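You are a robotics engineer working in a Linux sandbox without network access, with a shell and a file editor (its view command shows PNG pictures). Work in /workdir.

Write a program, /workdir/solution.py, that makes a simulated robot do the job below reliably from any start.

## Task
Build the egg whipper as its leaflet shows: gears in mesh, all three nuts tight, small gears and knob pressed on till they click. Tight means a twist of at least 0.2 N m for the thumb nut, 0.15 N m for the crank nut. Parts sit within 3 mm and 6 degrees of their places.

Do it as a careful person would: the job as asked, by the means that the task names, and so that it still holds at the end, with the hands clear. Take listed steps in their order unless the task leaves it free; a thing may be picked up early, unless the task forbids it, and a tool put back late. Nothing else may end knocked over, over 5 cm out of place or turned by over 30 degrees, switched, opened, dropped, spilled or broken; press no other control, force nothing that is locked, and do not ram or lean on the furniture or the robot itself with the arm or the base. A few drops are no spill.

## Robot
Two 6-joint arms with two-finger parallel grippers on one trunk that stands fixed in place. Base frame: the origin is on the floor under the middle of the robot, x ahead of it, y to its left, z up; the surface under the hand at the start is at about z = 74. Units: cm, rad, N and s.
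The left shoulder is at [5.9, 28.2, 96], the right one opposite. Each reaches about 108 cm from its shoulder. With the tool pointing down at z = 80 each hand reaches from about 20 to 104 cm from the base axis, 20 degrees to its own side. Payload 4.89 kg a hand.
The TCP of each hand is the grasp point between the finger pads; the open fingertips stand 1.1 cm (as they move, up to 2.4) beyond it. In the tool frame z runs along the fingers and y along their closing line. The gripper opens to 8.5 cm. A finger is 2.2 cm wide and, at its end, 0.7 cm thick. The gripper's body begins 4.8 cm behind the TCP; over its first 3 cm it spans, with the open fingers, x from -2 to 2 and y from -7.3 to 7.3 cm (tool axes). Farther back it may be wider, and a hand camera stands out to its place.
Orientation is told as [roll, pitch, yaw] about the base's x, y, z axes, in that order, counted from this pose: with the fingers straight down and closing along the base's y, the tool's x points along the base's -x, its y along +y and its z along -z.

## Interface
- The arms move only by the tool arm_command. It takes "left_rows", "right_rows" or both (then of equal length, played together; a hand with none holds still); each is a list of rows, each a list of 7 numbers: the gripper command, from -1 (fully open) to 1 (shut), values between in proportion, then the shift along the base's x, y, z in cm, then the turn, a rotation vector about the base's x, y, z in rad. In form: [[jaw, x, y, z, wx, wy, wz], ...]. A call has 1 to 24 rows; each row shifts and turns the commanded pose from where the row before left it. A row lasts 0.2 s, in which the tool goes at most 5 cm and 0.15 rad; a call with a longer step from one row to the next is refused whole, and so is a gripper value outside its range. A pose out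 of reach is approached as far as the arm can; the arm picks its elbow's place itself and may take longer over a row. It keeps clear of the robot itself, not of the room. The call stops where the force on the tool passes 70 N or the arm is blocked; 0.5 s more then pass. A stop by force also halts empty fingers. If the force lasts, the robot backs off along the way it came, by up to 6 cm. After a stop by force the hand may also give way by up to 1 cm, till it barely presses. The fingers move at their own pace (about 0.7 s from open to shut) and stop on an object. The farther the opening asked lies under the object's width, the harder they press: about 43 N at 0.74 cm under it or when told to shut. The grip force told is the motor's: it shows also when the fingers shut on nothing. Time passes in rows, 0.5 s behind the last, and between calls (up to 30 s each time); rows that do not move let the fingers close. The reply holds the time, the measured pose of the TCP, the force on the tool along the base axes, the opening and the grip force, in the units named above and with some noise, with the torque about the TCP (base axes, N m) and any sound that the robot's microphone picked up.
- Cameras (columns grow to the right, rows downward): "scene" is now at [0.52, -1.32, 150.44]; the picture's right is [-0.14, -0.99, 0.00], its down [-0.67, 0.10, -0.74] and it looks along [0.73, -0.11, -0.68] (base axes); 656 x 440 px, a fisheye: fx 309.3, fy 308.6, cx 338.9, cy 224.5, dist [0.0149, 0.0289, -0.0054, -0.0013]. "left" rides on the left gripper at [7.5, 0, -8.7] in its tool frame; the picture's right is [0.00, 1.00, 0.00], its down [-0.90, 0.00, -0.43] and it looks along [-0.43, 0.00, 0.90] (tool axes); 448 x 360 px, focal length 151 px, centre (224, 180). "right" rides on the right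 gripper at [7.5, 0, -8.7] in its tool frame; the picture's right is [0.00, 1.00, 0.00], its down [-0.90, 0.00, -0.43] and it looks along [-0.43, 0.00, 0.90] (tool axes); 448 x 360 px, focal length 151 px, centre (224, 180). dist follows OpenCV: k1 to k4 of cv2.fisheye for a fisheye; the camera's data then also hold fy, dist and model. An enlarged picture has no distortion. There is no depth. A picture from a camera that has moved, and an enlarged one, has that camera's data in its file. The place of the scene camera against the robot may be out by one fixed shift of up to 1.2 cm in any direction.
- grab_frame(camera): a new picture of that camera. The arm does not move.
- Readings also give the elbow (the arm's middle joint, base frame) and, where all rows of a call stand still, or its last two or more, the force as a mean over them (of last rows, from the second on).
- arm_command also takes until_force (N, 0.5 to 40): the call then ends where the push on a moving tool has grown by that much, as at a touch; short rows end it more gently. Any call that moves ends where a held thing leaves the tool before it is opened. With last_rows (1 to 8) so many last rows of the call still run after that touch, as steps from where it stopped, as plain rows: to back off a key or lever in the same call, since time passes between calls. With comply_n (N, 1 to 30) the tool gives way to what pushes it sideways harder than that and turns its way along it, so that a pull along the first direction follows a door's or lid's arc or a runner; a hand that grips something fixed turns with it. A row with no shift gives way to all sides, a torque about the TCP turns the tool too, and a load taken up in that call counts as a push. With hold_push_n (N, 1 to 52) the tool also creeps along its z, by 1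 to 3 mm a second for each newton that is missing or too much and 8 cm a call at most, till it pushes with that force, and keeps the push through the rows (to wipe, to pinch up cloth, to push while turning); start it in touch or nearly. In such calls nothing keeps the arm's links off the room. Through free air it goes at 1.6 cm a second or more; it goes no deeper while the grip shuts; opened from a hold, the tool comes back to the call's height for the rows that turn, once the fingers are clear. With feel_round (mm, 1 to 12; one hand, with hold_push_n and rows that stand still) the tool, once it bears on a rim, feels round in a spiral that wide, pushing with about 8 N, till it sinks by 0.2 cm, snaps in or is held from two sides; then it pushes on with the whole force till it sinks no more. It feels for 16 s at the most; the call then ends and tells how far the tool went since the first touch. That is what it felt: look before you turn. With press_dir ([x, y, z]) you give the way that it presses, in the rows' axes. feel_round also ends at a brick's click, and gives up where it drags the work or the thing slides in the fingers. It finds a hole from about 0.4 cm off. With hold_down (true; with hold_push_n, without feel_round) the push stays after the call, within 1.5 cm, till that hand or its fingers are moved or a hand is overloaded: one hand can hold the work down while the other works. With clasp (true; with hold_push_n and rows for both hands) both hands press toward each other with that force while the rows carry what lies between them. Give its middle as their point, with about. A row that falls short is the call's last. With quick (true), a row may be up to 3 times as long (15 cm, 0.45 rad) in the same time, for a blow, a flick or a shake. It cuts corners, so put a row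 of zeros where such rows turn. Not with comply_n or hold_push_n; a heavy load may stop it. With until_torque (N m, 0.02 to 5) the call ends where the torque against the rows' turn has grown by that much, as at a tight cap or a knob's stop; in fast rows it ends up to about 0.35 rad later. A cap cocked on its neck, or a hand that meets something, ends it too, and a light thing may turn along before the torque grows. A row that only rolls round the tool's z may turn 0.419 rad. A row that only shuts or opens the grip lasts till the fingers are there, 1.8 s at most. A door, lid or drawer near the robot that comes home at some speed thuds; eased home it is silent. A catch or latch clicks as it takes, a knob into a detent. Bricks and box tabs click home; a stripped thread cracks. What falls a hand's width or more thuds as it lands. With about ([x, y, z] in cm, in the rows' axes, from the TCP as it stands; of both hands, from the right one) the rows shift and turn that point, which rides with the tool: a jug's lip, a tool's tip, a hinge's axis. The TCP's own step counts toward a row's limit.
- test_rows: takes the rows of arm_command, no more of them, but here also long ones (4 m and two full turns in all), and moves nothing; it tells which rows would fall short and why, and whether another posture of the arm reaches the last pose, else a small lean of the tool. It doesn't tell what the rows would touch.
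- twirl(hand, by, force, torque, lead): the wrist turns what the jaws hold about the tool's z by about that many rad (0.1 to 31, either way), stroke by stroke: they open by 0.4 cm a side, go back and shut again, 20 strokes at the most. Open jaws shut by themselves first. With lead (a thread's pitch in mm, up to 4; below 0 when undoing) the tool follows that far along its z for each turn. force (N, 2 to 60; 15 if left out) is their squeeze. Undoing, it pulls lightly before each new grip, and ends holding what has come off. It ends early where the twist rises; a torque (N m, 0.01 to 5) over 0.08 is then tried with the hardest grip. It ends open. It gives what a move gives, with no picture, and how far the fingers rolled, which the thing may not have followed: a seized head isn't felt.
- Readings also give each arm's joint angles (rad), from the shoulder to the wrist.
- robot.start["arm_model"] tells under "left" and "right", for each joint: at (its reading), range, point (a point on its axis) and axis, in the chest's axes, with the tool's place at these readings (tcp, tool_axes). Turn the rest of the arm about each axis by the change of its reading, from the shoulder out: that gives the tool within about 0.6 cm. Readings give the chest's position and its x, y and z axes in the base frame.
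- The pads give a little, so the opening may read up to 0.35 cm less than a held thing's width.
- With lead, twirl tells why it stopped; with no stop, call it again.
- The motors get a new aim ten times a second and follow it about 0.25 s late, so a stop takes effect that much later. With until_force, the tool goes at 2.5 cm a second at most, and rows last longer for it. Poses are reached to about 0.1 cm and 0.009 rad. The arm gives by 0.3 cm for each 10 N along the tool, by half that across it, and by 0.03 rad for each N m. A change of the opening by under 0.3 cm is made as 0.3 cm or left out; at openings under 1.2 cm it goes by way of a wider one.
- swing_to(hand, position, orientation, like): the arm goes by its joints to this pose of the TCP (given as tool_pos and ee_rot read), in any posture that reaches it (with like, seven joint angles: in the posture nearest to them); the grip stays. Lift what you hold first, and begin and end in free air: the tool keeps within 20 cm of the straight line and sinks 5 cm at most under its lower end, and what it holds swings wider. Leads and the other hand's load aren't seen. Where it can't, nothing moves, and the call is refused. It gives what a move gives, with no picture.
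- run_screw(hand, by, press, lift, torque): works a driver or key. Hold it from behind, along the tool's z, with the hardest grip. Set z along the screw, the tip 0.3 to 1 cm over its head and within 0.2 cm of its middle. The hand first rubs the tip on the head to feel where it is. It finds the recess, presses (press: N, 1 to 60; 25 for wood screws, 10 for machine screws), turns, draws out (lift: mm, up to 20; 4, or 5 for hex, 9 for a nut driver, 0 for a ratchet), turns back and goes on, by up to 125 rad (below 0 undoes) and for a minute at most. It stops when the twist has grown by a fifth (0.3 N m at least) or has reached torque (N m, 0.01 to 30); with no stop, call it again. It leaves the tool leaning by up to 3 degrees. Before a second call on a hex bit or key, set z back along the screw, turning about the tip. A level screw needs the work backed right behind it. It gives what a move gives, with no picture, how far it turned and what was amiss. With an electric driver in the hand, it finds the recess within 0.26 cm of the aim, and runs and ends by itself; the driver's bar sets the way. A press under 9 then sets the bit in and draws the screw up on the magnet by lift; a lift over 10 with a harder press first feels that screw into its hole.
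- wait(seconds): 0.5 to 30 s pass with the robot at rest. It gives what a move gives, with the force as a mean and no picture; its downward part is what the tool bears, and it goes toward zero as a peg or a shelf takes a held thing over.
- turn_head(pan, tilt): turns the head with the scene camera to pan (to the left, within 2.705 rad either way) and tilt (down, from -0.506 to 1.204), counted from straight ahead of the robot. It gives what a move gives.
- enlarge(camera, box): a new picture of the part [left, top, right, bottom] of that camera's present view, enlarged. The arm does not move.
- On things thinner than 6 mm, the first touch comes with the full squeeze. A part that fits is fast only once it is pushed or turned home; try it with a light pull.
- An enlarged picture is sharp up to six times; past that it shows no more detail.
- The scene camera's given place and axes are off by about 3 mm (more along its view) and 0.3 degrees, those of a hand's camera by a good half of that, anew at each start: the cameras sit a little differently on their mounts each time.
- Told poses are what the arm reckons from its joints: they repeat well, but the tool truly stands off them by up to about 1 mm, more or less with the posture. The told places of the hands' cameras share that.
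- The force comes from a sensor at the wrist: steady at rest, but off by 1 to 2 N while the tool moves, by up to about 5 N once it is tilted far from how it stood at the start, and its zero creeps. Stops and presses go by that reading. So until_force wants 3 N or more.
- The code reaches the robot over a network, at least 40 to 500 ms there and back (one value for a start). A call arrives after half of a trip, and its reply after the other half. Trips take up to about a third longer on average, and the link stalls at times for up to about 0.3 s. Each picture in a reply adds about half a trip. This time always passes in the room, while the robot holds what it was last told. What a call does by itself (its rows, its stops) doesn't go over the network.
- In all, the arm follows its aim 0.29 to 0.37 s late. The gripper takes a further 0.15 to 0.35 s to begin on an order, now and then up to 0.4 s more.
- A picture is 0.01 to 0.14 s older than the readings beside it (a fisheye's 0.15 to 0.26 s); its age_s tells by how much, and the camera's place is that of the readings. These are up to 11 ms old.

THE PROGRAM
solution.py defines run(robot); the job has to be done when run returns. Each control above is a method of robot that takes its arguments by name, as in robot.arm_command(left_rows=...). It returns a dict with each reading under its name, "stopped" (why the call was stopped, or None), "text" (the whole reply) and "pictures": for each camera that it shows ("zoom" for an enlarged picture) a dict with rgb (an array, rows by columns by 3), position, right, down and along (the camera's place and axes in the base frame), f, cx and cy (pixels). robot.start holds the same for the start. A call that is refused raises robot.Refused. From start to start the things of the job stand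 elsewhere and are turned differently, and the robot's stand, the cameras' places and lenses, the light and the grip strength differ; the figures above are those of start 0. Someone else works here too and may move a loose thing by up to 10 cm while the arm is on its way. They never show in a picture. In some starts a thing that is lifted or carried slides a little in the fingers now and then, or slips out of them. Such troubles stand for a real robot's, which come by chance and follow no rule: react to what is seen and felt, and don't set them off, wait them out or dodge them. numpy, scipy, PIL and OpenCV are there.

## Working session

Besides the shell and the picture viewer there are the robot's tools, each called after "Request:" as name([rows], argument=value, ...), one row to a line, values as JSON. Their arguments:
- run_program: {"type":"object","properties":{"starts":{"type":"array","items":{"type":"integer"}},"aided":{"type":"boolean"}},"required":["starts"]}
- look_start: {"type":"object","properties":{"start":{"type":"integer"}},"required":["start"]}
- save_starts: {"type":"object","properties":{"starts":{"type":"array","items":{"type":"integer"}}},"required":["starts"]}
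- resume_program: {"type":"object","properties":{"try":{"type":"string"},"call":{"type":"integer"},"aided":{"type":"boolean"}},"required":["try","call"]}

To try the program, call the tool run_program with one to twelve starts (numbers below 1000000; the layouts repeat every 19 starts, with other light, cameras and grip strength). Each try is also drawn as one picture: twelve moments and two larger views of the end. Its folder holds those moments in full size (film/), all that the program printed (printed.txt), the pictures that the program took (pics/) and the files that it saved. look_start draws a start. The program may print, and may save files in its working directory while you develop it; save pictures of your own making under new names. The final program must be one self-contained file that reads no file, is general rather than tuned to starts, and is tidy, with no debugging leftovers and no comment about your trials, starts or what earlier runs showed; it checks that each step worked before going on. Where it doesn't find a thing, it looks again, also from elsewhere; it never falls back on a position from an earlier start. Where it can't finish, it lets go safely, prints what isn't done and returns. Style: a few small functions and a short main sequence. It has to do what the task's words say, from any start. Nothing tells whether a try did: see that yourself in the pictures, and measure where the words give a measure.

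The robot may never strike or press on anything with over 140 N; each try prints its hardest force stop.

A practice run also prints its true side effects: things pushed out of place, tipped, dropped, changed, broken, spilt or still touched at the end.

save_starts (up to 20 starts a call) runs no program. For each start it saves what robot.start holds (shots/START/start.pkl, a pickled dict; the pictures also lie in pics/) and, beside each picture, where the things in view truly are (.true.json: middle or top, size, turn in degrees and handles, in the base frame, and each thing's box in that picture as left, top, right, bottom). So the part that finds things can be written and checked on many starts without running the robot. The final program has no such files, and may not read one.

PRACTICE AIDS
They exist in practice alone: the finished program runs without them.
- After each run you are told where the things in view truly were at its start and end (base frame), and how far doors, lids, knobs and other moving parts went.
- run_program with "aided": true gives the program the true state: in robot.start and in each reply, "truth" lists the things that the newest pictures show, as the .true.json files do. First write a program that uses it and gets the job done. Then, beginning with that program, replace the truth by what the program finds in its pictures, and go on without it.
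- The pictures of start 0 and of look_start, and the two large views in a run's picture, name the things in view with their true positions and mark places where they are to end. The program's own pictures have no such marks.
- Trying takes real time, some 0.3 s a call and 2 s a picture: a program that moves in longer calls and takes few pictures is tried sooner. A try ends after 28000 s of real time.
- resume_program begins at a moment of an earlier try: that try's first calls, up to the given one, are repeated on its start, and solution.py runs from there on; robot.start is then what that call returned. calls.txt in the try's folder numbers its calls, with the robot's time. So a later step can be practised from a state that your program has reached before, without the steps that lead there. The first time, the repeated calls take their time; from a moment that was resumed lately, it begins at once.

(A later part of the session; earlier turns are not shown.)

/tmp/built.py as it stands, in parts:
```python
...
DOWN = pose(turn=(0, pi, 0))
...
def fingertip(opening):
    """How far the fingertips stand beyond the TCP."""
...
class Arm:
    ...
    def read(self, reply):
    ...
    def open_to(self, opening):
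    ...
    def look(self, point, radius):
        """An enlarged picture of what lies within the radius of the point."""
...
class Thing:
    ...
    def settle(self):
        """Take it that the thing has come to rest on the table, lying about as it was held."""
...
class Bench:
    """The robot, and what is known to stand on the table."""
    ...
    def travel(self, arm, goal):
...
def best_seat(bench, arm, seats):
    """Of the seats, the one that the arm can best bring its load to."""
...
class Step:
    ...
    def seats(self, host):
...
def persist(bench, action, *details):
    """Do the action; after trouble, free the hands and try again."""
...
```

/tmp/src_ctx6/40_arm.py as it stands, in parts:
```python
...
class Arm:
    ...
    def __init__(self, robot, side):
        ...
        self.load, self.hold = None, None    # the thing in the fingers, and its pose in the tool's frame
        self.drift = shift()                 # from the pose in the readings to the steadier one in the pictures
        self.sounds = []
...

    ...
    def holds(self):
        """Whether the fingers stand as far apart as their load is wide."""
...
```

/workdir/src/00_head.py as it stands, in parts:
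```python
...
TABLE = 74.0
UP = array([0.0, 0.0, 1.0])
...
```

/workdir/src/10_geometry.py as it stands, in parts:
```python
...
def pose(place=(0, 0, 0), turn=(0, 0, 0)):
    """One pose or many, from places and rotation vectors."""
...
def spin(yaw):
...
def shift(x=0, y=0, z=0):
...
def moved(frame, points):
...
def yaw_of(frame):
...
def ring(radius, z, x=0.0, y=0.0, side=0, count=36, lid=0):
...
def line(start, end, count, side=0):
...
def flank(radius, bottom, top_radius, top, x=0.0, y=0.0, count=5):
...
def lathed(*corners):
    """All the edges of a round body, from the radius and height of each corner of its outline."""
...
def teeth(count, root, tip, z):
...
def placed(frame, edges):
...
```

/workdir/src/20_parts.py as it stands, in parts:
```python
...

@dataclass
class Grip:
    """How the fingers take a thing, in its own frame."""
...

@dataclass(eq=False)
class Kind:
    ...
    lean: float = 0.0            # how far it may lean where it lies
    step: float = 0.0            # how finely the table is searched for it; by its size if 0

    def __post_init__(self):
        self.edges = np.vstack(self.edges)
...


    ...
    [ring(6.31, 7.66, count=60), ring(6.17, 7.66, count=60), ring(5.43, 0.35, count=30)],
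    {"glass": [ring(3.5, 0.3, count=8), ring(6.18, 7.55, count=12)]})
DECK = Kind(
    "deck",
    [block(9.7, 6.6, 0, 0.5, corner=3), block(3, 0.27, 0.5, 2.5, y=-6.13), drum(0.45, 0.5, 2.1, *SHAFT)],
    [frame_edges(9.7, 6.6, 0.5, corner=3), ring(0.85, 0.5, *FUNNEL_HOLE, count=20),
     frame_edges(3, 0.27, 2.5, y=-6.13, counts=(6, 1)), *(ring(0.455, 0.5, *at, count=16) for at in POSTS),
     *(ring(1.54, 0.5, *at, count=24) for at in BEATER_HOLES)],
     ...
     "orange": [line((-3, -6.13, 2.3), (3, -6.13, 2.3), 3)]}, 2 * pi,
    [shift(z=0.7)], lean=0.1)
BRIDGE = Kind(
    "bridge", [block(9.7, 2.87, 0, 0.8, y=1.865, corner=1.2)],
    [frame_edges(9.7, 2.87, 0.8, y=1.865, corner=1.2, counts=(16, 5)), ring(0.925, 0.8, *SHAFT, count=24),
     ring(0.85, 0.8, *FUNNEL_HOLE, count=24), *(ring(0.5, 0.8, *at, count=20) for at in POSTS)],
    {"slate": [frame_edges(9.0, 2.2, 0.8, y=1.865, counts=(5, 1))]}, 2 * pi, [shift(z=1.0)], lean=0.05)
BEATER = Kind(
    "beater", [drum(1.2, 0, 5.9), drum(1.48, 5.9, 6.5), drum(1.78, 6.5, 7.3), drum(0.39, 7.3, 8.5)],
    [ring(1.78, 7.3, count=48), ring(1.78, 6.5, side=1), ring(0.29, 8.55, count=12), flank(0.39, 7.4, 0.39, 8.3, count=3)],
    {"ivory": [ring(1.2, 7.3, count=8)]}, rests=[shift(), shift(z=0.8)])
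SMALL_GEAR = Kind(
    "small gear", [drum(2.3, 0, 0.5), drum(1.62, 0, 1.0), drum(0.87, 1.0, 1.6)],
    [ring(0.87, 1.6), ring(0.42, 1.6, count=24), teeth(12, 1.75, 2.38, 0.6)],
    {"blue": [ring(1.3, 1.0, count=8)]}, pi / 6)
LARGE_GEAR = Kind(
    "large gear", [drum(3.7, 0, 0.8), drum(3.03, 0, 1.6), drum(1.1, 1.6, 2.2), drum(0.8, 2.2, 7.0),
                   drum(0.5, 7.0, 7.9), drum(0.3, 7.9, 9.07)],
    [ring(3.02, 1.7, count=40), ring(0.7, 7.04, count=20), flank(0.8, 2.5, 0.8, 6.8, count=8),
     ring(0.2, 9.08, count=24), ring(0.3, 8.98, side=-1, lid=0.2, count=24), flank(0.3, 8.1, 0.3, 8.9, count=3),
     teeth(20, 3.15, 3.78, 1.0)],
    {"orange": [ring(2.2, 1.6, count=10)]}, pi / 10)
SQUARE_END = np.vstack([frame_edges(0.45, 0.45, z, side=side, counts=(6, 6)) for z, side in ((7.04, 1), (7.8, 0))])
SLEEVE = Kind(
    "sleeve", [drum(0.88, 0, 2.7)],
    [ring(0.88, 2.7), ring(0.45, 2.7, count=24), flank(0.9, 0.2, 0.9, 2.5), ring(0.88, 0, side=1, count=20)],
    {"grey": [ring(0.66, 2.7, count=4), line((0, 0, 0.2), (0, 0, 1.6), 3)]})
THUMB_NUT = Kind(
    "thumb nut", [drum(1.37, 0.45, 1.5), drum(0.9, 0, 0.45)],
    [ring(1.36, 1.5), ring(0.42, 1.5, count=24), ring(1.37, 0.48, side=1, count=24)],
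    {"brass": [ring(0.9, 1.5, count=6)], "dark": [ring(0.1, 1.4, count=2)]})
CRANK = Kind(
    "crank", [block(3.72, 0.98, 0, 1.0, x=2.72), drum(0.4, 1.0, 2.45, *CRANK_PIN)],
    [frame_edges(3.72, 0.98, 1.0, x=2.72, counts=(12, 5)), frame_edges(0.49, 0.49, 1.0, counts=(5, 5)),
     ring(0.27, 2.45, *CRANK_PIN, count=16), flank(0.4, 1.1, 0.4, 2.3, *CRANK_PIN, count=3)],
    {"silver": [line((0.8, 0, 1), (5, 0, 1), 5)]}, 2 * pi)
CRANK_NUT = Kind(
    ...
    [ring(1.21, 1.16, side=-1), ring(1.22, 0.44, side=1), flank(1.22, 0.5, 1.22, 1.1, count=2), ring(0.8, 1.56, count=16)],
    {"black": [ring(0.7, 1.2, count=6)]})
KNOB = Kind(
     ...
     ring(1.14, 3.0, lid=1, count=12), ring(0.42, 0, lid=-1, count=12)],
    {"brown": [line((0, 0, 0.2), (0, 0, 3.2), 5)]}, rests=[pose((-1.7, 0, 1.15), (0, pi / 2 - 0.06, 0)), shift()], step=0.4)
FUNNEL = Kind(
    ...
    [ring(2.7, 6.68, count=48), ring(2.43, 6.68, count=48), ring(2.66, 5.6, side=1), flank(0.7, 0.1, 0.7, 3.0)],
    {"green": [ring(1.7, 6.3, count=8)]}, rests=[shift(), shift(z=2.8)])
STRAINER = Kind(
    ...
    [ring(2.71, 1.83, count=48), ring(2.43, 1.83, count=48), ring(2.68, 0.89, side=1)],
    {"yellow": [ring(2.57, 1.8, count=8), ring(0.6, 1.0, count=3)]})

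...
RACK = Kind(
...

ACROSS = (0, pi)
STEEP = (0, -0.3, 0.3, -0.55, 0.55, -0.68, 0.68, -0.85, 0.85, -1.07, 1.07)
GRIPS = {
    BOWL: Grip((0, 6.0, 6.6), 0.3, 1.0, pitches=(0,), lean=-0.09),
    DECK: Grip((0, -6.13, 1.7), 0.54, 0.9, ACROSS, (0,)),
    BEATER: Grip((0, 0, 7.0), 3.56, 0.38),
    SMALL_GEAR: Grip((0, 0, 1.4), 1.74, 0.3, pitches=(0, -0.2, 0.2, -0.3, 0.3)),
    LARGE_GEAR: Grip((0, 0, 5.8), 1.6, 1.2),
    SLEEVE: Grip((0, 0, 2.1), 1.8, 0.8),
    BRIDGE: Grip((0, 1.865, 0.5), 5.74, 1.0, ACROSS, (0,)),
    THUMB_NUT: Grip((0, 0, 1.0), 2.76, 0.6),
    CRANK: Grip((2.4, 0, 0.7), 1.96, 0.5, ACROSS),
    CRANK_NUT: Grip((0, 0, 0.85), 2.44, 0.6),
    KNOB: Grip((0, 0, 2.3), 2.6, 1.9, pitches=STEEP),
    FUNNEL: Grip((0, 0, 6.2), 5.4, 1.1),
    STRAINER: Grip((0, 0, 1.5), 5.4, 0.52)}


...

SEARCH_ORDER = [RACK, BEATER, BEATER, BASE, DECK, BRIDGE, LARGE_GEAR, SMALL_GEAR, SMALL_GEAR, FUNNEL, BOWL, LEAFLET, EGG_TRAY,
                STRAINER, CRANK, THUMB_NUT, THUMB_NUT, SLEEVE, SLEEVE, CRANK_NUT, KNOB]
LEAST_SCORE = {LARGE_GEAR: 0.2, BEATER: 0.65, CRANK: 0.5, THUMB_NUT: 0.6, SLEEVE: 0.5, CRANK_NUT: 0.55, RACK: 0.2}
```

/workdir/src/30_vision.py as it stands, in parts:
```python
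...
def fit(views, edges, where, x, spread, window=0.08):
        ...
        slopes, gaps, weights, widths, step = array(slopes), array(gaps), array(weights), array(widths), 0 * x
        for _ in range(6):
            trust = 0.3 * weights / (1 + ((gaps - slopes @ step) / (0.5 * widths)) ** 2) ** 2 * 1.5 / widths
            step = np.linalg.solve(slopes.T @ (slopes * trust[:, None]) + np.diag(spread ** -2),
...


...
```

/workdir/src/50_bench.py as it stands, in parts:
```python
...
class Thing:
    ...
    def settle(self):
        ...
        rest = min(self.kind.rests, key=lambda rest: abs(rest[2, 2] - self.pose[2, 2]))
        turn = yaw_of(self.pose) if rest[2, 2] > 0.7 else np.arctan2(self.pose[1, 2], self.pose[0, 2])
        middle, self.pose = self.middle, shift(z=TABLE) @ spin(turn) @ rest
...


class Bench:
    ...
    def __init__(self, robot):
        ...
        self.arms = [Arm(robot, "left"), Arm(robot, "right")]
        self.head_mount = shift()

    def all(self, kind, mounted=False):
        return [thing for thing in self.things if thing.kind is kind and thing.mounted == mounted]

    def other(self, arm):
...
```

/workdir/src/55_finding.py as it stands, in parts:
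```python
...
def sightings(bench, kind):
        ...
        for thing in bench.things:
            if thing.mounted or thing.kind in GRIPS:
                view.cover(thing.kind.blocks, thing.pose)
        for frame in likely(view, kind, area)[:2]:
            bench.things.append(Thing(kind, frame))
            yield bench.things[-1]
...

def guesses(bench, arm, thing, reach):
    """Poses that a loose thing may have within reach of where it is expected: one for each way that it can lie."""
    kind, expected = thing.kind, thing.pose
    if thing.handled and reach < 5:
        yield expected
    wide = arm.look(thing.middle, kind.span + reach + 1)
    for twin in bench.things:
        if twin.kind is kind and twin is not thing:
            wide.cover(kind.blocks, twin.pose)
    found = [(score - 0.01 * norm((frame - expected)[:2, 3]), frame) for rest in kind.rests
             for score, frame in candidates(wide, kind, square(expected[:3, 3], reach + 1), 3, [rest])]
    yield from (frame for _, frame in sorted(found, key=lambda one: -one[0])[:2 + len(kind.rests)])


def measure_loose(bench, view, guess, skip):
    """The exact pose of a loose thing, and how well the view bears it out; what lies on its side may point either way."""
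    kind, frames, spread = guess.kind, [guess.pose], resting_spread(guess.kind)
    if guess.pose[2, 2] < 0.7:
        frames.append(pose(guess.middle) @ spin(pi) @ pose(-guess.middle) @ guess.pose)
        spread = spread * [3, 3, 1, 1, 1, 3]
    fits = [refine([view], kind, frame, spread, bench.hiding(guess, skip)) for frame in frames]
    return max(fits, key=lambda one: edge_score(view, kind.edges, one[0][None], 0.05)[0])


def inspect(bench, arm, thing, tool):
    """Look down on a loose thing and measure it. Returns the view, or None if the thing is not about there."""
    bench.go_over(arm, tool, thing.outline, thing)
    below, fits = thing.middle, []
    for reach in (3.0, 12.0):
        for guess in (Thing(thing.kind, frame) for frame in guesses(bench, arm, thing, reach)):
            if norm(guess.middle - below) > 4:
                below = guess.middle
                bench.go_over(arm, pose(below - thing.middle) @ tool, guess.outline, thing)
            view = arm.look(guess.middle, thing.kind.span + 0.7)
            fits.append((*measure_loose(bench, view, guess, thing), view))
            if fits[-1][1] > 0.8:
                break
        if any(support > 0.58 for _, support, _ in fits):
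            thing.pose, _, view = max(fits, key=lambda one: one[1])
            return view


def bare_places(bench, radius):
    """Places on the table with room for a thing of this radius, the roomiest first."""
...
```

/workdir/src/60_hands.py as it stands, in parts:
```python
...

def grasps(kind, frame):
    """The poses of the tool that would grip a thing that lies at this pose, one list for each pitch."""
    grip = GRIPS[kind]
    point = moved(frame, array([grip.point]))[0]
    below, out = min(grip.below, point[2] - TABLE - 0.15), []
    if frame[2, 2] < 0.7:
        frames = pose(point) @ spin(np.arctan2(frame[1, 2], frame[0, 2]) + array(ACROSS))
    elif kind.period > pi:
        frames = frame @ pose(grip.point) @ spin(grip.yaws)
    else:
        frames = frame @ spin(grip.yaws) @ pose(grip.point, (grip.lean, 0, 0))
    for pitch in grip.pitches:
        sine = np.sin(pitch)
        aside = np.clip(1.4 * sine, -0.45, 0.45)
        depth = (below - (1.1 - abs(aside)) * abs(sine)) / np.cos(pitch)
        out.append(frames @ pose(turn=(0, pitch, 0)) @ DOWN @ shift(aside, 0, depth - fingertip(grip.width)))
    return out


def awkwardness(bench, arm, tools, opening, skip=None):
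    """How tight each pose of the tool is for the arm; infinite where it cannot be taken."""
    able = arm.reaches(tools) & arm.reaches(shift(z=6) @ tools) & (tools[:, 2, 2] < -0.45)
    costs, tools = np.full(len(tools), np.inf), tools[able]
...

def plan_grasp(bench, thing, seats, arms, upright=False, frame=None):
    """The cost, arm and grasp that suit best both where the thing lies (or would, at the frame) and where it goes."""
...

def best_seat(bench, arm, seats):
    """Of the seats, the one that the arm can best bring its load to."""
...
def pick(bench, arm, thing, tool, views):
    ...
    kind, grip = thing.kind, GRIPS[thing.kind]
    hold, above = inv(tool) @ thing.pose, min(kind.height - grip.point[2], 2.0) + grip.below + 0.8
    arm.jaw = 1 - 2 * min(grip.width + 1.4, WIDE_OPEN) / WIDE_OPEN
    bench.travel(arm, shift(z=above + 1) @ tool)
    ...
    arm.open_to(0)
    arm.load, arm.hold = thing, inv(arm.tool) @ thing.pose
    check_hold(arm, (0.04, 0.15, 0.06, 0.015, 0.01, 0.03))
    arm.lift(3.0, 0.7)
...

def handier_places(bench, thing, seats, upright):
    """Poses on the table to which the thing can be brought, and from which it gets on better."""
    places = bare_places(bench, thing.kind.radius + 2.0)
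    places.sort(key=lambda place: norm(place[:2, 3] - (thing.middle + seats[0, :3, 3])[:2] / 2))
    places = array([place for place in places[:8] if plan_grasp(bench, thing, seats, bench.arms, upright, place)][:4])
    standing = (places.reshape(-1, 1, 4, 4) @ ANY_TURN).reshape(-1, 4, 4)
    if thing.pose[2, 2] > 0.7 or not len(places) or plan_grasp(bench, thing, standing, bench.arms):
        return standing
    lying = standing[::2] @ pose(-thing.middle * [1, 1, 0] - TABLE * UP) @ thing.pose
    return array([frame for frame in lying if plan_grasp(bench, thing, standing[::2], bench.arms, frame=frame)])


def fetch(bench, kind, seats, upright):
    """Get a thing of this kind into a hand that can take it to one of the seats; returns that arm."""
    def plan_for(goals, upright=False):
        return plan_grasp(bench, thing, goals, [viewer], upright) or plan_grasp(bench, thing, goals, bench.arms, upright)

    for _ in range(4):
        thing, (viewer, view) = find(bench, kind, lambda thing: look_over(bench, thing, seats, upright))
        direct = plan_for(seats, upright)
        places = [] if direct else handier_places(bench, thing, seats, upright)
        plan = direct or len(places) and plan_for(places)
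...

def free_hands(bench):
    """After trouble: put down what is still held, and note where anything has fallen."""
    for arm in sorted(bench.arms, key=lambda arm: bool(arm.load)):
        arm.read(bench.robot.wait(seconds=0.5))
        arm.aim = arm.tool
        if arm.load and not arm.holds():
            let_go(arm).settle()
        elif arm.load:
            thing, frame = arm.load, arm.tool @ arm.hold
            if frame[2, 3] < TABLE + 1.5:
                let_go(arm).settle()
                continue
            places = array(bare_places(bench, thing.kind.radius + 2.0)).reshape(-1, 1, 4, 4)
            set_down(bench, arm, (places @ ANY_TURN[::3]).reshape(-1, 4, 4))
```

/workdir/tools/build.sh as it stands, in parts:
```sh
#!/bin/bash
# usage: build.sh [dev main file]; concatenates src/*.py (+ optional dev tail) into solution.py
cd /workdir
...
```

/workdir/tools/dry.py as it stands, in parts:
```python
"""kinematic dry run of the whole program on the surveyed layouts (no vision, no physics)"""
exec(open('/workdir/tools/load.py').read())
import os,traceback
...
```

View /tmp/vv.png

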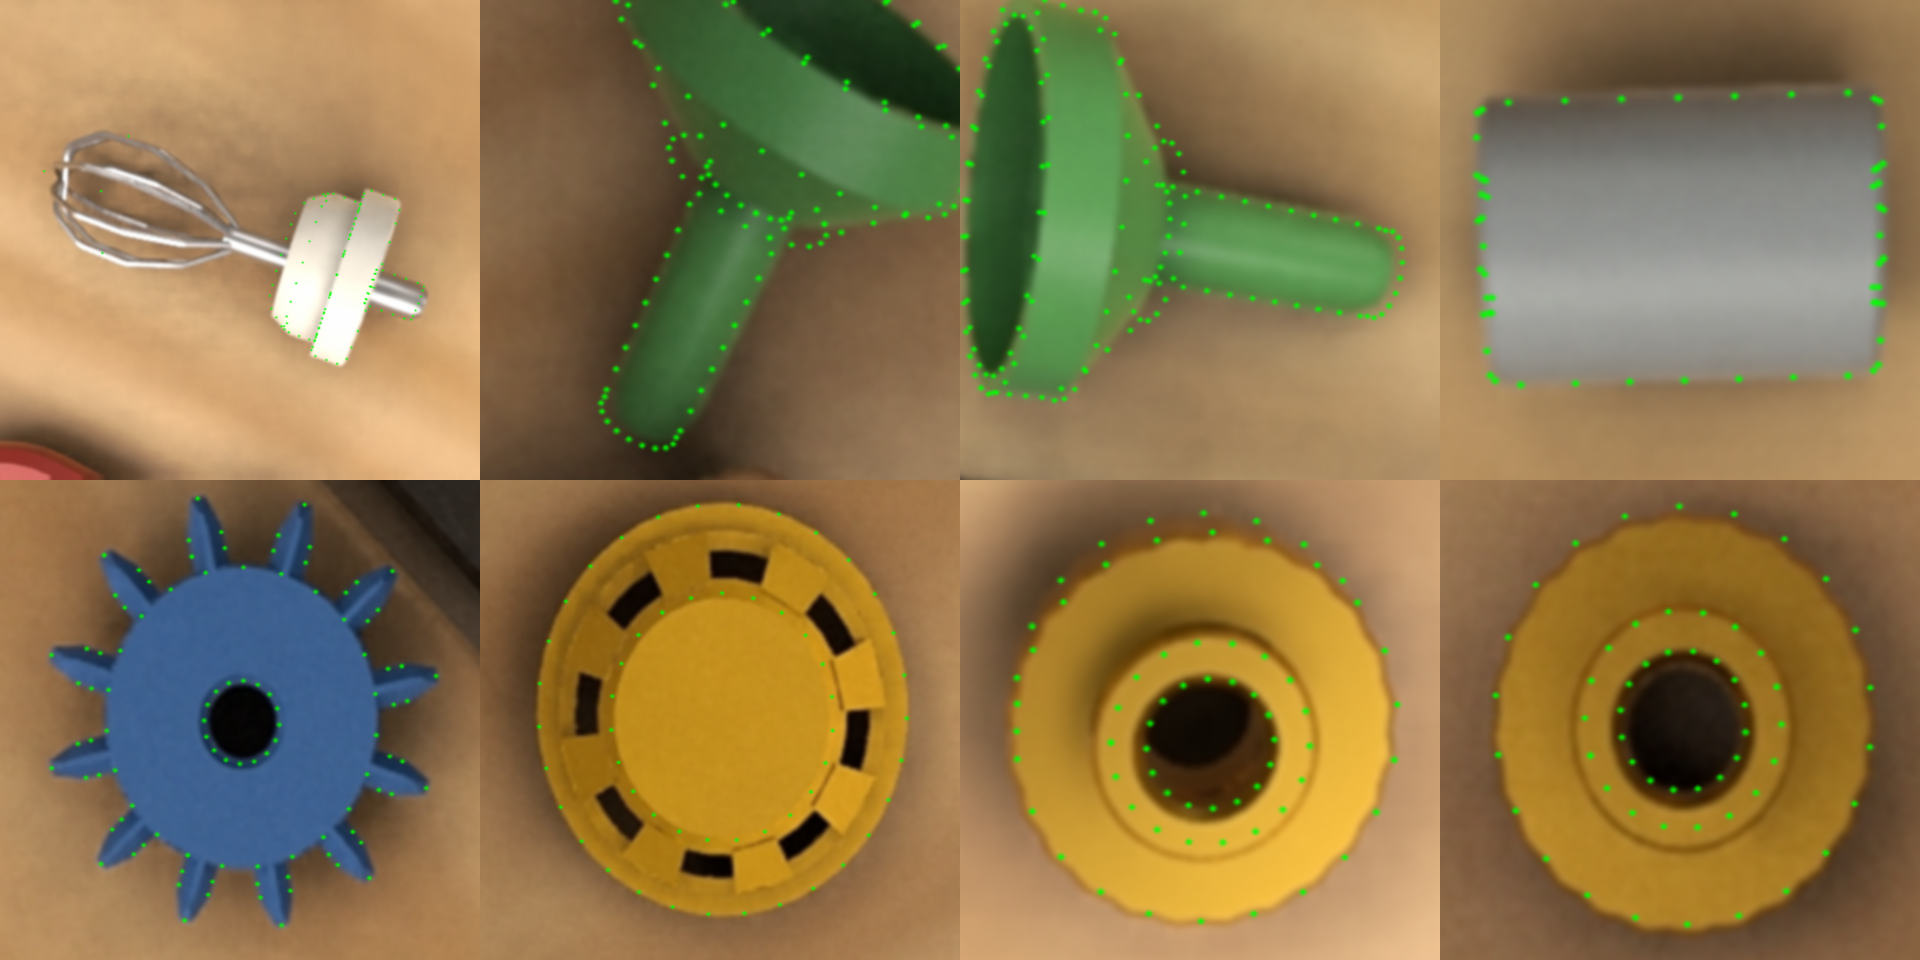

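```bash
cd /workdir && python3 - <<'E'
import re
exec(open('tools/ed.py').read())
p='src/20_parts.py'
between(p,'@dataclass\nclass Grip','@dataclass(eq=False)','''ACROSS = (0, pi)
STEEP = (0, -0.3, 0.3, -0.55, 0.55, -0.68, 0.68, -0.85, 0.85, -1.07, 1.07)


@dataclass
class Grip:
    """How the fingers take a thing, in its own frame."""
    point: tuple                 # the middle between the pads
    width: float
    below: float                 # how far the fingertips reach below that point
    yaws: tuple = tuple(np.arange(24) * pi / 12)
    pitches: tuple = (0, -0.2, 0.2, -0.35, 0.35, -0.5, 0.5)
    lean: float = 0.0            # the slope of the faces that the pads lie on
    asides: tuple = (0.45,)      # how far off the pads' middle line the point may lie, toward their lower edge


''')
between(p,'\nACROSS = (0, pi)\nSTEEP = (0, -0.3, 0.3, -0.55, 0.55, -0.68, 0.68, -0.85, 0.85, -1.07, 1.07)\nGRIPS','SEARCH_ORDER = [','''

def tumbled(kind, edges, radius, z, *tilts):
    """The kind as it looks from all sides, also resting at these tilts, and gripped where it has this radius."""
    edges, rests = np.vstack(edges), [pose(turn=(0, tilt, 0)) @ shift(z=-z) for tilt in tilts]
    return replace(kind, edges=edges, spots={next(iter(kind.spots)): ring(0.6 * radius, z, count=8)},
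                   rests=kind.rests + [shift(z=-moved(rest, edges[:, :3])[:, 2].min()) @ rest for rest in rests],
                   grip=Grip((0, 0, z), 2 * radius, 1.3, tuple(np.arange(12) * pi / 6), STEEP, asides=(0.45, -0.45)))


# What a part is looked for as, once it has been dropped.
TUMBLED = {kind.name: kind for kind in (
    replace(DECK, lean=0.2), replace(BRIDGE, lean=0.2),
    tumbled(BEATER, [lathed((1.2, 5.3), (1.48, 5.85), (1.48, 6.5), (1.78, 6.5), (1.78, 7.3), (0.39, 7.3), (0.39, 8.4)),
                     flank(0.22, 4.0, 0.22, 5.2, count=3)], 1.78, 6.9, 1.47),
    tumbled(SMALL_GEAR, [lathed((0.45, 0), (1.62, 0), (1.62, 1.0), (0.87, 1.0), (0.87, 1.6), (0.42, 1.6)),
                         teeth(12, 1.75, 2.38, 0.25)], 2.36, 0.25, 1.25, pi),
    tumbled(SLEEVE, [lathed((0.45, 0), (0.88, 0), (0.88, 2.7), (0.45, 2.7))], 0.9, 1.35, pi / 2),
    tumbled(THUMB_NUT, [lathed((0.5, 0), (0.78, 0), (0.78, 0.45), (1.35, 0.45), (1.36, 1.5), (0.42, 1.5))], 1.38, 0.9, pi / 2, pi),
    tumbled(CRANK_NUT, [lathed((0.38, 0), (0.7, 0), (0.7, 0.44), (1.21, 0.44), (1.21, 1.16), (0.8, 1.56))], 1.22, 0.8, pi / 2, pi),
    tumbled(FUNNEL, [lathed((0.45, 0.1), (0.7, 0.5), (0.72, 4.25), (2.68, 5.55), (2.7, 6.68), (2.43, 6.68))], 2.7, 6.15, 1.2, pi),
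    tumbled(STRAINER, [lathed((1.5, 0), (2.38, 0.89), (2.68, 0.89), (2.71, 1.83), (2.43, 1.83))], 2.7, 1.3, pi / 2, pi))}

''')
sub(p,
("    step: float = 0.0            # how finely the table is searched for it; by its size if 0\n",
 "    step: float = 0.0            # how finely the table is searched for it; by its size if 0\n    grip: Grip = None\n"),
("""ring(6.18, 7.55, count=12)]})""","""ring(6.18, 7.55, count=12)]},
    grip=Grip((0, 6.0, 6.6), 0.3, 1.0, pitches=(0,), lean=-0.09))"""),
("    [shift(z=0.7)], lean=0.1)","    [shift(z=0.7)], lean=0.1, grip=Grip((0, -6.13, 1.7), 0.54, 0.9, ACROSS, (0,)))"),
("2 * pi, [shift(z=1.0)], lean=0.05)","2 * pi, [shift(z=1.0)], lean=0.05,\n    grip=Grip((0, 1.865, 0.5), 5.74, 1.0, ACROSS, (0,)))"),
("rests=[shift(), shift(z=0.8)])","rests=[shift(), shift(z=0.8)], grip=Grip((0, 0, 7.0), 3.56, 0.38))"),
("count=8)]}, pi / 6)","count=8)]}, pi / 6, grip=Grip((0, 0, 1.4), 1.74, 0.3, pitches=(0, -0.2, 0.2, -0.3, 0.3)))"),
("count=10)]}, pi / 10)","count=10)]}, pi / 10, grip=Grip((0, 0, 5.8), 1.6, 1.2))"),
("line((0, 0, 0.2), (0, 0, 1.6), 3)]})","line((0, 0, 0.2), (0, 0, 1.6), 3)]}, grip=Grip((0, 0, 2.1), 1.8, 0.8))"),
("[ring(0.1, 1.4, count=2)]})","[ring(0.1, 1.4, count=2)]}, grip=Grip((0, 0, 1.0), 2.76, 0.6))"),
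("(5, 0, 1), 5)]}, 2 * pi)","(5, 0, 1), 5)]}, 2 * pi, grip=Grip((2.4, 0, 0.7), 1.96, 0.5, ACROSS))"),
("[ring(0.7, 1.2, count=6)]})","[ring(0.7, 1.2, count=6)]}, grip=Grip((0, 0, 0.85), 2.44, 0.6))"),
("shift()], step=0.4)","shift()], step=0.4,\n    grip=Grip((0, 0, 2.3), 2.6, 1.9, pitches=STEEP))"),
("rests=[shift(), shift(z=2.8)])","rests=[shift(), shift(z=2.8)], grip=Grip((0, 0, 6.2), 5.4, 1.1))"),
("ring(0.6, 1.0, count=3)]})","ring(0.6, 1.0, count=3)]}, grip=Grip((0, 0, 1.5), 5.4, 0.52))"),
("LEAST_SCORE = {LARGE_GEAR: 0.2, BEATER: 0.65, CRANK: 0.5, THUMB_NUT: 0.6, SLEEVE: 0.5, CRANK_NUT: 0.55, RACK: 0.2}",
 "UPRIGHT = {kind.name: kind for kind in SEARCH_ORDER}\nLEAST_SCORE = {LARGE_GEAR: 0.2, BEATER: 0.65, CRANK: 0.5, THUMB_NUT: 0.6, SLEEVE: 0.5, CRANK_NUT: 0.55, RACK: 0.2}"))
import glob
for f in glob.glob('src/*.py')+['tools/dry.py','tools/drop.py']:
    s=open(f).read(); s=s.replace('thing.kind in GRIPS','thing.kind.grip'); s=re.sub(r'GRIPS\[([\w.]+)\]',r'\1.grip',s); open(f,'w').write(s)
sub('src/50_bench.py',
("        self.head_mount = shift()\n","        self.head_mount = shift()\n        self.dropped = set()     # the names of parts that have been dropped\n"),
("if thing.kind is kind and thing.mounted == mounted]\n","""if thing.kind.name == kind.name and thing.mounted == mounted]

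    def looks(self, kind):
        \"\"\"What a loose thing of this kind is to be looked for as.\"\"\"
        return TUMBLED.get(kind.name, kind) if kind.name in self.dropped else kind
"""),
("turn = yaw_of(self.pose) if rest[2, 2] > 0.7 else","turn = yaw_of(self.pose @ inv(rest)) if abs(rest[2, 2]) > 0.7 else"))
sub('src/55_finding.py',("for frame in likely(view, kind, area)[:2]:\n            bench.things.append(Thing(kind, frame))","for frame in likely(view, bench.looks(kind), area)[:2]:\n            bench.things.append(Thing(bench.looks(kind), frame))"))
between('src/55_finding.py','def guesses','def bare_places','''def guesses(bench, arm, thing, reach):
    """How a loose thing may lie within reach of where it is expected: as it was left, or in any of its rests."""
    kind = bench.looks(thing.kind)
    wide = arm.look(thing.middle, kind.span + reach + 1)
    for twin in bench.all(kind) + bench.all(kind, mounted=True):
        if twin is not thing:
            wide.cover(kind.blocks, twin.pose)
    found = [[(score - 0.01 * norm((frame - thing.pose)[:2, 3]), frame)
              for score, frame in candidates(wide, kind, square(thing.middle, reach + 1), 3, [rest])] for rest in kind.rests]
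    found = [max(some, key=lambda one: one[0]) for some in found if some]
    frames = [frame for score, frame in found if score >= max(score for score, _ in found) - 0.3]
    return [Thing(kind, frame) for frame in frames] + [Thing(kind, thing.pose, handled=True)] * (thing.handled and reach < 5)


def measure_loose(bench, view, guess, skip):
    """Fits to the view as (how much they explain, support, pose); what lies on its side may point either way."""
    kind, frames, spread = guess.kind, [guess.pose], resting_spread(guess.kind)
    if abs(guess.pose[2, 2]) < 0.7:
        frames += [] if guess.handled else [pose(guess.middle) @ spin(pi) @ pose(-guess.middle) @ guess.pose]
        spread = spread * [3, 3, 1, 1, 1, 3]
    for frame in frames:
        frame, support = refine([view], kind, frame, spread, bench.hiding(guess, skip))
        edges = visible(view, kind.edges, frame, [(kind.blocks, frame)])
        shown = view.outline(placed(frame, edges))[2].sum()
        yield shown * (2 * support - 1 + edge_score(view, edges, frame[None], 0.05)[0] + 0.1 * guess.handled), support, frame


def inspect(bench, arm, thing, tool):
    """Look down on a loose thing and measure it. Returns the view, or None if the thing is not about there."""
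    bench.go_over(arm, tool, thing.outline, thing)
    below, fits = thing.middle, []
    for reach in (3.0, 12.0):
        for guess in guesses(bench, arm, thing, reach):
            if norm(guess.middle - below) > 4:
                below = guess.middle
                bench.go_over(arm, pose(below - thing.middle) @ tool, guess.outline, thing)
            view = arm.look(guess.middle, guess.kind.span + 0.7)
            fits += [(merit, frame, view) for merit, support, frame in measure_loose(bench, view, guess, thing) if support > 0.6]
        if fits:
            _, thing.pose, view = max(fits, key=lambda one: one[0])
            thing.kind = UPRIGHT[thing.kind.name] if thing.pose[2, 2] > 0.7 else bench.looks(thing.kind)
            return view


''')
between('src/60_hands.py','def grasps','def awkwardness','''def grasps(kind, frame):
    """The poses of the tool that would grip a thing that lies at this pose, one list for each slant."""
    grip = kind.grip
    point = moved(frame, array([grip.point]))[0]
    below = min(grip.below, point[2] - TABLE - 0.15)
    if frame[2, 2] < -0.7:
        frames = pose(point) @ spin(np.arctan2(frame[1, 0], frame[0, 0]) + array(grip.yaws))
    elif frame[2, 2] < 0.7:
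        frames = pose(point) @ spin(np.arctan2(frame[1, 2], frame[0, 2]) + array(ACROSS))
    elif kind.period > pi:
        frames = frame @ pose(grip.point) @ spin(grip.yaws)
    else:
        frames = frame @ spin(grip.yaws) @ pose(grip.point, (grip.lean, 0, 0))
    for pitch, most in itertools.product(grip.pitches, grip.asides):
        sine = np.sin(pitch)
        aside = most * np.clip(3.1 * sine, -1, 1)
        depth = (below - 1.1 * abs(sine) + aside * sine) / np.cos(pitch)
        if depth > 0:
            yield frames @ pose(turn=(0, pitch, 0)) @ DOWN @ shift(aside, 0, depth - fingertip(grip.width))


''')
between('src/60_hands.py','def handier_places','def fetch','''def handier_places(bench, thing, seats, upright):
    """Poses on the table to which the thing can be brought, and from which it gets on better.

    What lies upside down goes on its side next, and what lies on its side is stood up. Where that
    cannot be done from here, the thing is first moved as it lies.
    """
    def passable(goals, frame=None):
        return plan_grasp(bench, thing, goals, bench.arms, frame=frame)

    places = bare_places(bench, thing.kind.radius + 2.0)
    places.sort(key=lambda place: norm(place[:2, 3] - (thing.middle + seats[0, :3, 3])[:2] / 2))
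    part = Thing(UPRIGHT[thing.kind.name], thing.pose)
    places = (place @ ANY_TURN[::2] for place in places if plan_grasp(bench, thing, seats, bench.arms, upright, place))
    places = array(list(itertools.islice(filter(lambda place: passable(place @ thing.stance), places), 4))).reshape(-1, 4, 4)
    better = places @ (thing.kind.rests[-2] if thing.pose[2, 2] < -0.7 else shift())
    if thing.pose[2, 2] > 0.7 or not len(places) or passable(better):
        return better
    return array([frame for frame in places @ thing.stance if passable(better, frame)])


''')
E
grep -n "GRIPS" src/* tools/dev.py
```

```text
(no output)
```

```bash
cd /workdir && python3 - <<'E'
exec(open('tools/ed.py').read())
between('src/60_hands.py','def plan_grasp','def best_seat','''def plan_grasp(bench, thing, seats, arms, upright=False, as_if=None):
    """The cost, arm and grasp that suit best both where the thing lies (or is taken to) and where it goes."""
    kind, frame, plans = (as_if or thing).kind, (as_if or thing).pose, []
    for arm, tools in itertools.product(arms, grasps(kind, frame)):
        costs = awkwardness(bench, arm, tools, kind.grip.width + 1.3, thing) + 0.04 * abs(tools[:, 1, 3] - arm.shoulder[1])
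        costs += 0.1 * norm((tools - arm.aim)[:, :3, :3], axis=(1, 2))
        for i in np.argsort(costs)[:2]:
            there = seats @ inv(frame) @ tools[i]
            if np.isfinite(costs[i]) and not (upright and there[0, 2, 2] > -0.998):
                plans.append((costs[i] + awkwardness(bench, arm, there, kind.grip.width + 0.8, thing).min(), arm, tools[i]))
    return min((plan for plan in plans if np.isfinite(plan[0])), key=lambda plan: plan[0], default=None)


''')
between('src/60_hands.py','def handier_places','def fetch','''def handier_places(bench, thing, seats, upright):
    """Poses on the table to which the thing can be brought, and from which it gets on better.

    What lies upside down goes on its side next, and what lies on its side is stood up. Where that
    cannot be done from here, the thing is first moved as it lies.
    """
    def passable(goals, kind=thing.kind, frame=thing.pose, upright=False):
        return plan_grasp(bench, thing, goals, bench.arms, upright, Thing(kind, frame))

    turns, stands = ANY_TURN[::2], thing.pose[2, 2] > 0.7
    as_it_lies = turns if stands else turns @ pose(-thing.middle * [1, 1, 0] - TABLE * UP) @ thing.pose
    places = bare_places(bench, max(thing.kind.radius, 0 if stands else thing.kind.height / 2) + 2.0)
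    places.sort(key=lambda place: norm(place[:2, 3] - (thing.middle + seats[0, :3, 3])[:2] / 2))
    places = (place for place in places if passable(place @ as_it_lies) and passable(seats, UPRIGHT[thing.kind.name], place, upright))
    places = array(list(itertools.islice(places, 4))).reshape(-1, 1, 4, 4)
    if thing.pose[2, 2] < -0.7:
        turns = (turns[:, None] @ next(rest for rest in thing.kind.rests if abs(rest[2, 2]) < 0.7) @ turns).reshape(-1, 4, 4)
    if stands or not len(places) or passable((places @ turns).reshape(-1, 4, 4)):
        return (places @ turns).reshape(-1, 4, 4)
    return array([frame for place in places for frame in place @ as_it_lies if passable(place @ turns, frame=frame)])


''')
sub('src/60_hands.py',
("    for _ in range(4):\n        thing, (viewer","    for _ in range(6):\n        thing, (viewer"),
("direct = plan_for(seats, upright)","direct = thing.kind is kind and plan_for(seats, upright)"),
("    hold, above = inv(tool) @ thing.pose, min(kind.height - grip.point[2], 2.0) + grip.below + 0.8\n",
 "    rise = kind.height - grip.point[2] if thing.pose[2, 2] > 0.7 else grip.width / 2\n    hold, above = inv(tool) @ thing.pose, min(rise, 2.0) + grip.below + 0.8\n"),
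("    arm.load, arm.hold = thing, inv(arm.tool) @ thing.pose\n","    arm.load, arm.hold, arm.source = thing, inv(arm.tool) @ thing.pose, thing.pose\n"))
between('src/60_hands.py','def free_hands',None,'''def free_hands(bench):
    """After trouble: note where anything has fallen, and put down what is still held."""
    for arm in sorted(bench.arms, key=lambda arm: bool(arm.load)):
        arm.read(bench.robot.wait(seconds=0.5))
        arm.aim, thing = arm.tool, arm.load
        if thing and not arm.holds():
            let_go(arm).settle()
            thing.handled = False
            bench.dropped.add(thing.kind.name)
        elif thing and norm(arm.tool @ arm.hold - arm.source) < 1.0:
            let_go(arm)
        elif thing:
            places = array(bare_places(bench, thing.kind.radius + 2.0)).reshape(-1, 1, 4, 4)
            stands = (arm.tool @ arm.hold)[2, 2] > 0.7 and len(places)
            set_down(bench, arm, (places @ ANY_TURN[::3]).reshape(-1, 4, 4) if stands else arm.source[None])
''')
sub('src/40_arm.py',("        self.drift = shift() ","        self.source = None                   # where that thing was taken from\n        self.drift = shift() "))
E
cat > /tmp/k.py <<'E'
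exec(open('/workdir/tools/load.py').read())
class B:
    def hiding(s,*a): return []
def classify(v,k,c):
    out=[]
    for rest in k.rests:
        f=candidates(v,k,square(c,4),3,[rest])
        if f: out+=[(m,sup,np.degrees(np.arccos(F[2,2].clip(-1,1))),f[0][0]) for m,sup,F in measure_loose(B(),v,Thing(k,f[0][1]),None)]
    return sorted(out,reverse=True)
for f in sorted(glob.glob('runs/021_*/d*_true.pkl'),key=lambda f:pickle.load(open(f,'rb'))[0]):
    name,seat,T=pickle.load(open(f,'rb'))
    if name not in TUMBLED or not T: continue
    v=viewfile(f.replace('true','near')); t0=time.time()
    print(f[14:-9],name,T[0]['tilt'],' | '.join('%.0f s%.2f t%.0f c%.2f'%o for o in classify(v,TUMBLED[name],array(T[0]['centre']))),'%.1fs'%(time.time()-t0))
E
OMP_NUM_THREADS=1 python3 /tmp/k.py
```

```text
9/d10 beater 0 83 s1.00 t0 c0.50 | 32 s0.64 t0 c0.47 | -34 s0.26 t84 c0.30 | -71 s0.11 t84 c0.30 0.5s
9/d01 beater 84 90 s0.64 t84 c0.59 | -23 s0.32 t84 c0.59 | -26 s0.25 t0 c0.14 | -33 s0.20 t0 c0.15 0.5s
10/d01 beater 0 79 s0.98 t0 c0.46 | 40 s0.72 t0 c0.43 | -51 s0.20 t84 c0.30 | -69 s0.12 t84 c0.30 0.5s
12/d10 beater 0 79 s1.00 t0 c0.50 | 11 s0.48 t0 c0.48 | -64 s0.15 t84 c0.29 | -68 s0.14 t84 c0.29 0.6s
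12/d01 beater 0 80 s1.00 t0 c0.47 | 24 s0.57 t0 c0.44 | -46 s0.22 t84 c0.29 | -67 s0.12 t84 c0.29 0.6s
8/d01 beater 0 72 s1.00 t0 c0.44 | 29 s0.63 t0 c0.43 | -17 s0.35 t84 c0.29 | -41 s0.26 t84 c0.29 0.5s
9/d07 funnel 69 141 s0.73 t69 c0.66 | -16 s0.31 t0 c0.17 | -17 s0.29 t0 c0.14 | -20 s0.27 t69 c0.66 | -27 s0.25 t180 c0.21 0.9s
10/d07 funnel 69 144 s0.73 t69 c0.53 | -12 s0.36 t0 c0.10 | -24 s0.27 t69 c0.53 | -38 s0.23 t180 c0.15 | -42 s0.14 t0 c0.11 0.8s
12/d07 funnel 69 135 s0.69 t69 c0.56 | -3 s0.40 t0 c0.12 | -10 s0.33 t0 c0.15 | -15 s0.31 t180 c0.23 | -15 s0.30 t69 c0.56 0.8s
8/d07 funnel 0 114 s1.00 t0 c0.64 | -1 s0.36 t0 c0.28 | -15 s0.36 t69 c0.30 | -20 s0.26 t180 c0.37 | -35 s0.29 t69 c0.30 1.1s
10/d00 sleeve 0 83 s1.00 t0 c0.77 | 21 s0.52 t90 c0.32 | 20 s0.52 t90 c0.32 0.2s
12/d06 sleeve 90 89 s0.96 t90 c0.77 | 87 s0.94 t90 c0.77 | 11 s0.54 t0 c0.33 0.2s
12/d00 sleeve 90 87 s0.93 t90 c0.71 | 83 s0.89 t90 c0.71 | 12 s0.56 t0 c0.31 0.2s
8/d06 sleeve 90 86 s0.91 t90 c0.73 | 86 s0.91 t90 c0.73 | 0 s0.42 t0 c0.29 0.2s
8/d00 sleeve 90 86 s0.91 t90 c0.72 | 86 s0.91 t90 c0.72 | 1 s0.42 t0 c0.29 0.2s
9/d11 small gear 0 209 s0.90 t0 c0.91 | 162 s0.93 t180 c0.77 | 23 s0.51 t72 c0.27 | -12 s0.35 t72 c0.27 0.5s
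9/d02 small gear 0 202 s0.93 t0 c0.93 | 159 s0.91 t180 c0.76 | 37 s0.61 t72 c0.26 | -9 s0.36 t72 c0.26 0.5s
10/d11 small gear 0 203 s0.90 t0 c0.88 | 145 s0.86 t180 c0.72 | 27 s0.57 t72 c0.26 | -17 s0.33 t72 c0.26 0.5s
10/d02 small gear 0 213 s0.93 t0 c0.89 | 58 s0.60 t180 c0.72 | 29 s0.56 t72 c0.26 | 6 s0.46 t72 c0.26 0.5s
12/d11 small gear 0 125 s0.74 t0 c0.78 | 65 s0.64 t180 c0.70 | 28 s0.55 t72 c0.28 | -9 s0.36 t72 c0.28 0.5s
12/d02 small gear 0 131 s0.75 t0 c0.78 | 56 s0.61 t180 c0.71 | 26 s0.54 t72 c0.28 | 1 s0.42 t72 c0.28 0.5s
8/d02 small gear 180 172 s0.94 t180 c0.69 | 101 s0.63 t0 c0.65 | -29 s0.28 t72 c0.25 | -42 s0.20 t72 c0.25 0.5s
9/d09 strainer 0 116 s1.00 t0 c0.72 | 44 s0.52 t180 c0.72 | -4 s0.36 t90 c0.25 | -11 s0.30 t90 c0.25 0.5s
10/d09 strainer 0 113 s1.00 t0 c0.65 | 57 s0.62 t180 c0.61 | -13 s0.35 t90 c0.24 | -18 s0.31 t90 c0.24 0.5s
12/d09 strainer 0 60 s0.58 t180 c0.68 | 43 s0.55 t0 c0.70 | -15 s0.30 t90 c0.24 | -16 s0.31 t90 c0.24 0.5s
8/d09 strainer 180 124 s0.95 t180 c0.57 | 71 s0.83 t0 c0.57 | -9 s0.38 t90 c0.25 | -34 s0.25 t90 c0.25 0.5s
9/d12 thumb nut 180 110 s1.00 t180 c1.00 | 61 s0.87 t0 c0.99 | -4 s0.35 t90 c0.37 | -6 s0.34 t90 c0.37 0.5s
10/d12 thumb nut 180 124 s0.97 t180 c0.89 | 59 s0.77 t0 c0.81 | 32 s0.60 t90 c0.44 | 19 s0.50 t90 c0.44 0.5s
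10/d03 thumb nut 0 74 s1.00 t0 c0.63 | 4 s0.44 t90 c0.35 | -4 s0.30 t180 c0.51 | -48 s0.21 t90 c0.35 0.6s
12/d12 thumb nut 180 104 s1.00 t180 c0.89 | 71 s1.00 t0 c0.87 | -11 s0.33 t90 c0.40 | -20 s0.30 t90 c0.40 0.5s
12/d03 thumb nut 0 67 s0.92 t0 c0.62 | 3 s0.41 t90 c0.35 | 2 s0.40 t90 c0.35 | -2 s0.32 t180 c0.51 0.5s
8/d12 thumb nut 0 73 s1.00 t0 c0.61 | 57 s0.72 t90 c0.40 | 45 s0.66 t90 c0.40 | -2 s0.32 t180 c0.50 0.5s
8/d03 thumb nut 180 101 s1.00 t180 c0.84 | 67 s0.95 t0 c0.80 | 13 s0.47 t90 c0.39 | -9 s0.37 t90 c0.39 0.5s
```

```bash
cd /workdir && cat > tools/drop2.py <<'E'
def _truth(b, kind, near):
    T = [t for t in b.robot.truth if t['name'] == _TRUE.get(kind.name, kind.name)]
    T.sort(key=lambda t: norm(array(t['centre'][:2]) - near[:2]))
    return [(t['centre'], t.get('tilt')) for t in T[:1]]
_inspect = inspect
def inspect(b, arm, thing, tool):
    v = _inspect(b, arm, thing, tool)
    log('  INSPECT', thing.kind.name, v is not None, thing.pose[:3, 3], 'tilt %.0f' % np.degrees(np.arccos(thing.pose[2, 2].clip(-1, 1))), 'TRUE', _truth(b, thing.kind, thing.middle)); return v
def _drop(b, kind, n, dice):
    seats = _base(b).pose @ shift(0, 0, 16) @ ANY_TURN; upright = kind in (SMALL_GEAR, THUMB_NUT, CRANK_NUT, KNOB)
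    arm = persist(b, fetch, kind, seats, upright); thing = arm.load
    spots = array(bare_places(b, 3)[:8]); spots = spots[(abs(spots[:, 1, 3]) < 36) & (spots[:, 0, 3] > 38)][:3]
    tilt = dice.choice([.8, 1.0]) if kind not in (DECK, BRIDGE) else 0.1
    goals = (spots[:, None] @ shift(z=9) @ ANY_TURN[::2] @ pose(turn=(0, tilt, 0)))[:, :, None] @ ANY_TURN[::2]
    seat = best_seat(b, arm, goals.reshape(-1, 4, 4)); b.travel(arm, seat @ inv(arm.hold))
    arm.open_to(kind.grip.width + 1.0); log('DROP', n, kind.name, 'at', seat[:3, 3]); free_hands(b)
    hide = [t for t in b.all(kind) if t is not thing]
    for t in hide: t.mounted = True
    try:
        arm = persist(b, fetch, kind, seats, upright); check_hold(arm)
        log('RECOVERED', n, kind.name, _truth(b, kind, arm.load.middle), 'call', b.robot.n); free_hands(b)
    finally:
        for t in hide: t.mounted = False
def run(robot):
    b = Bench(_Robot(robot)); take_stock(b); dice = np.random.default_rng(int(abs(b.things[0].pose[0, 3]) * 1000))
    for n, kind in enumerate(_DROPS):
        try: _drop(b, kind, n, dice)
        except (Trouble, robot.Refused) as e:
            log('FAILED', kind.name, e)
            try: free_hands(b)
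            except Exception as e: log('FREE', e)
        except Exception: log(_tb.format_exc())
    log('END cpu %.0f real %.0f' % (_tm.process_time(), _tm.time() - _T0))
_DROPS = [SLEEVE, THUMB_NUT, CRANK_NUT, FUNNEL, BEATER, SMALL_GEAR, STRAINER, THUMB_NUT, CRANK_NUT, SMALL_GEAR]
E
tools/build.sh tools/dev.py tools/drop2.py; OMP_NUM_THREADS=1 timeout 570 python3 tools/dry.py 15 6 2>&1 | cut -c1-420
```

```text
1675 solution.py
15 cpu19 rows1210 r l r r r r relay(small gear 100,-42->55,-38 up) r r l l l l l l l r relay(knob 84,-2->46,-14 lying) l39 relay(knob 46,-14->36,5 up) l r r
6 cpu13 rows1146 r l r r r r relay(small gear 97,-36->51,-17 up) r r l l l l l l l l39 relay(knob 96,27->46,-1 up) r r r29
```

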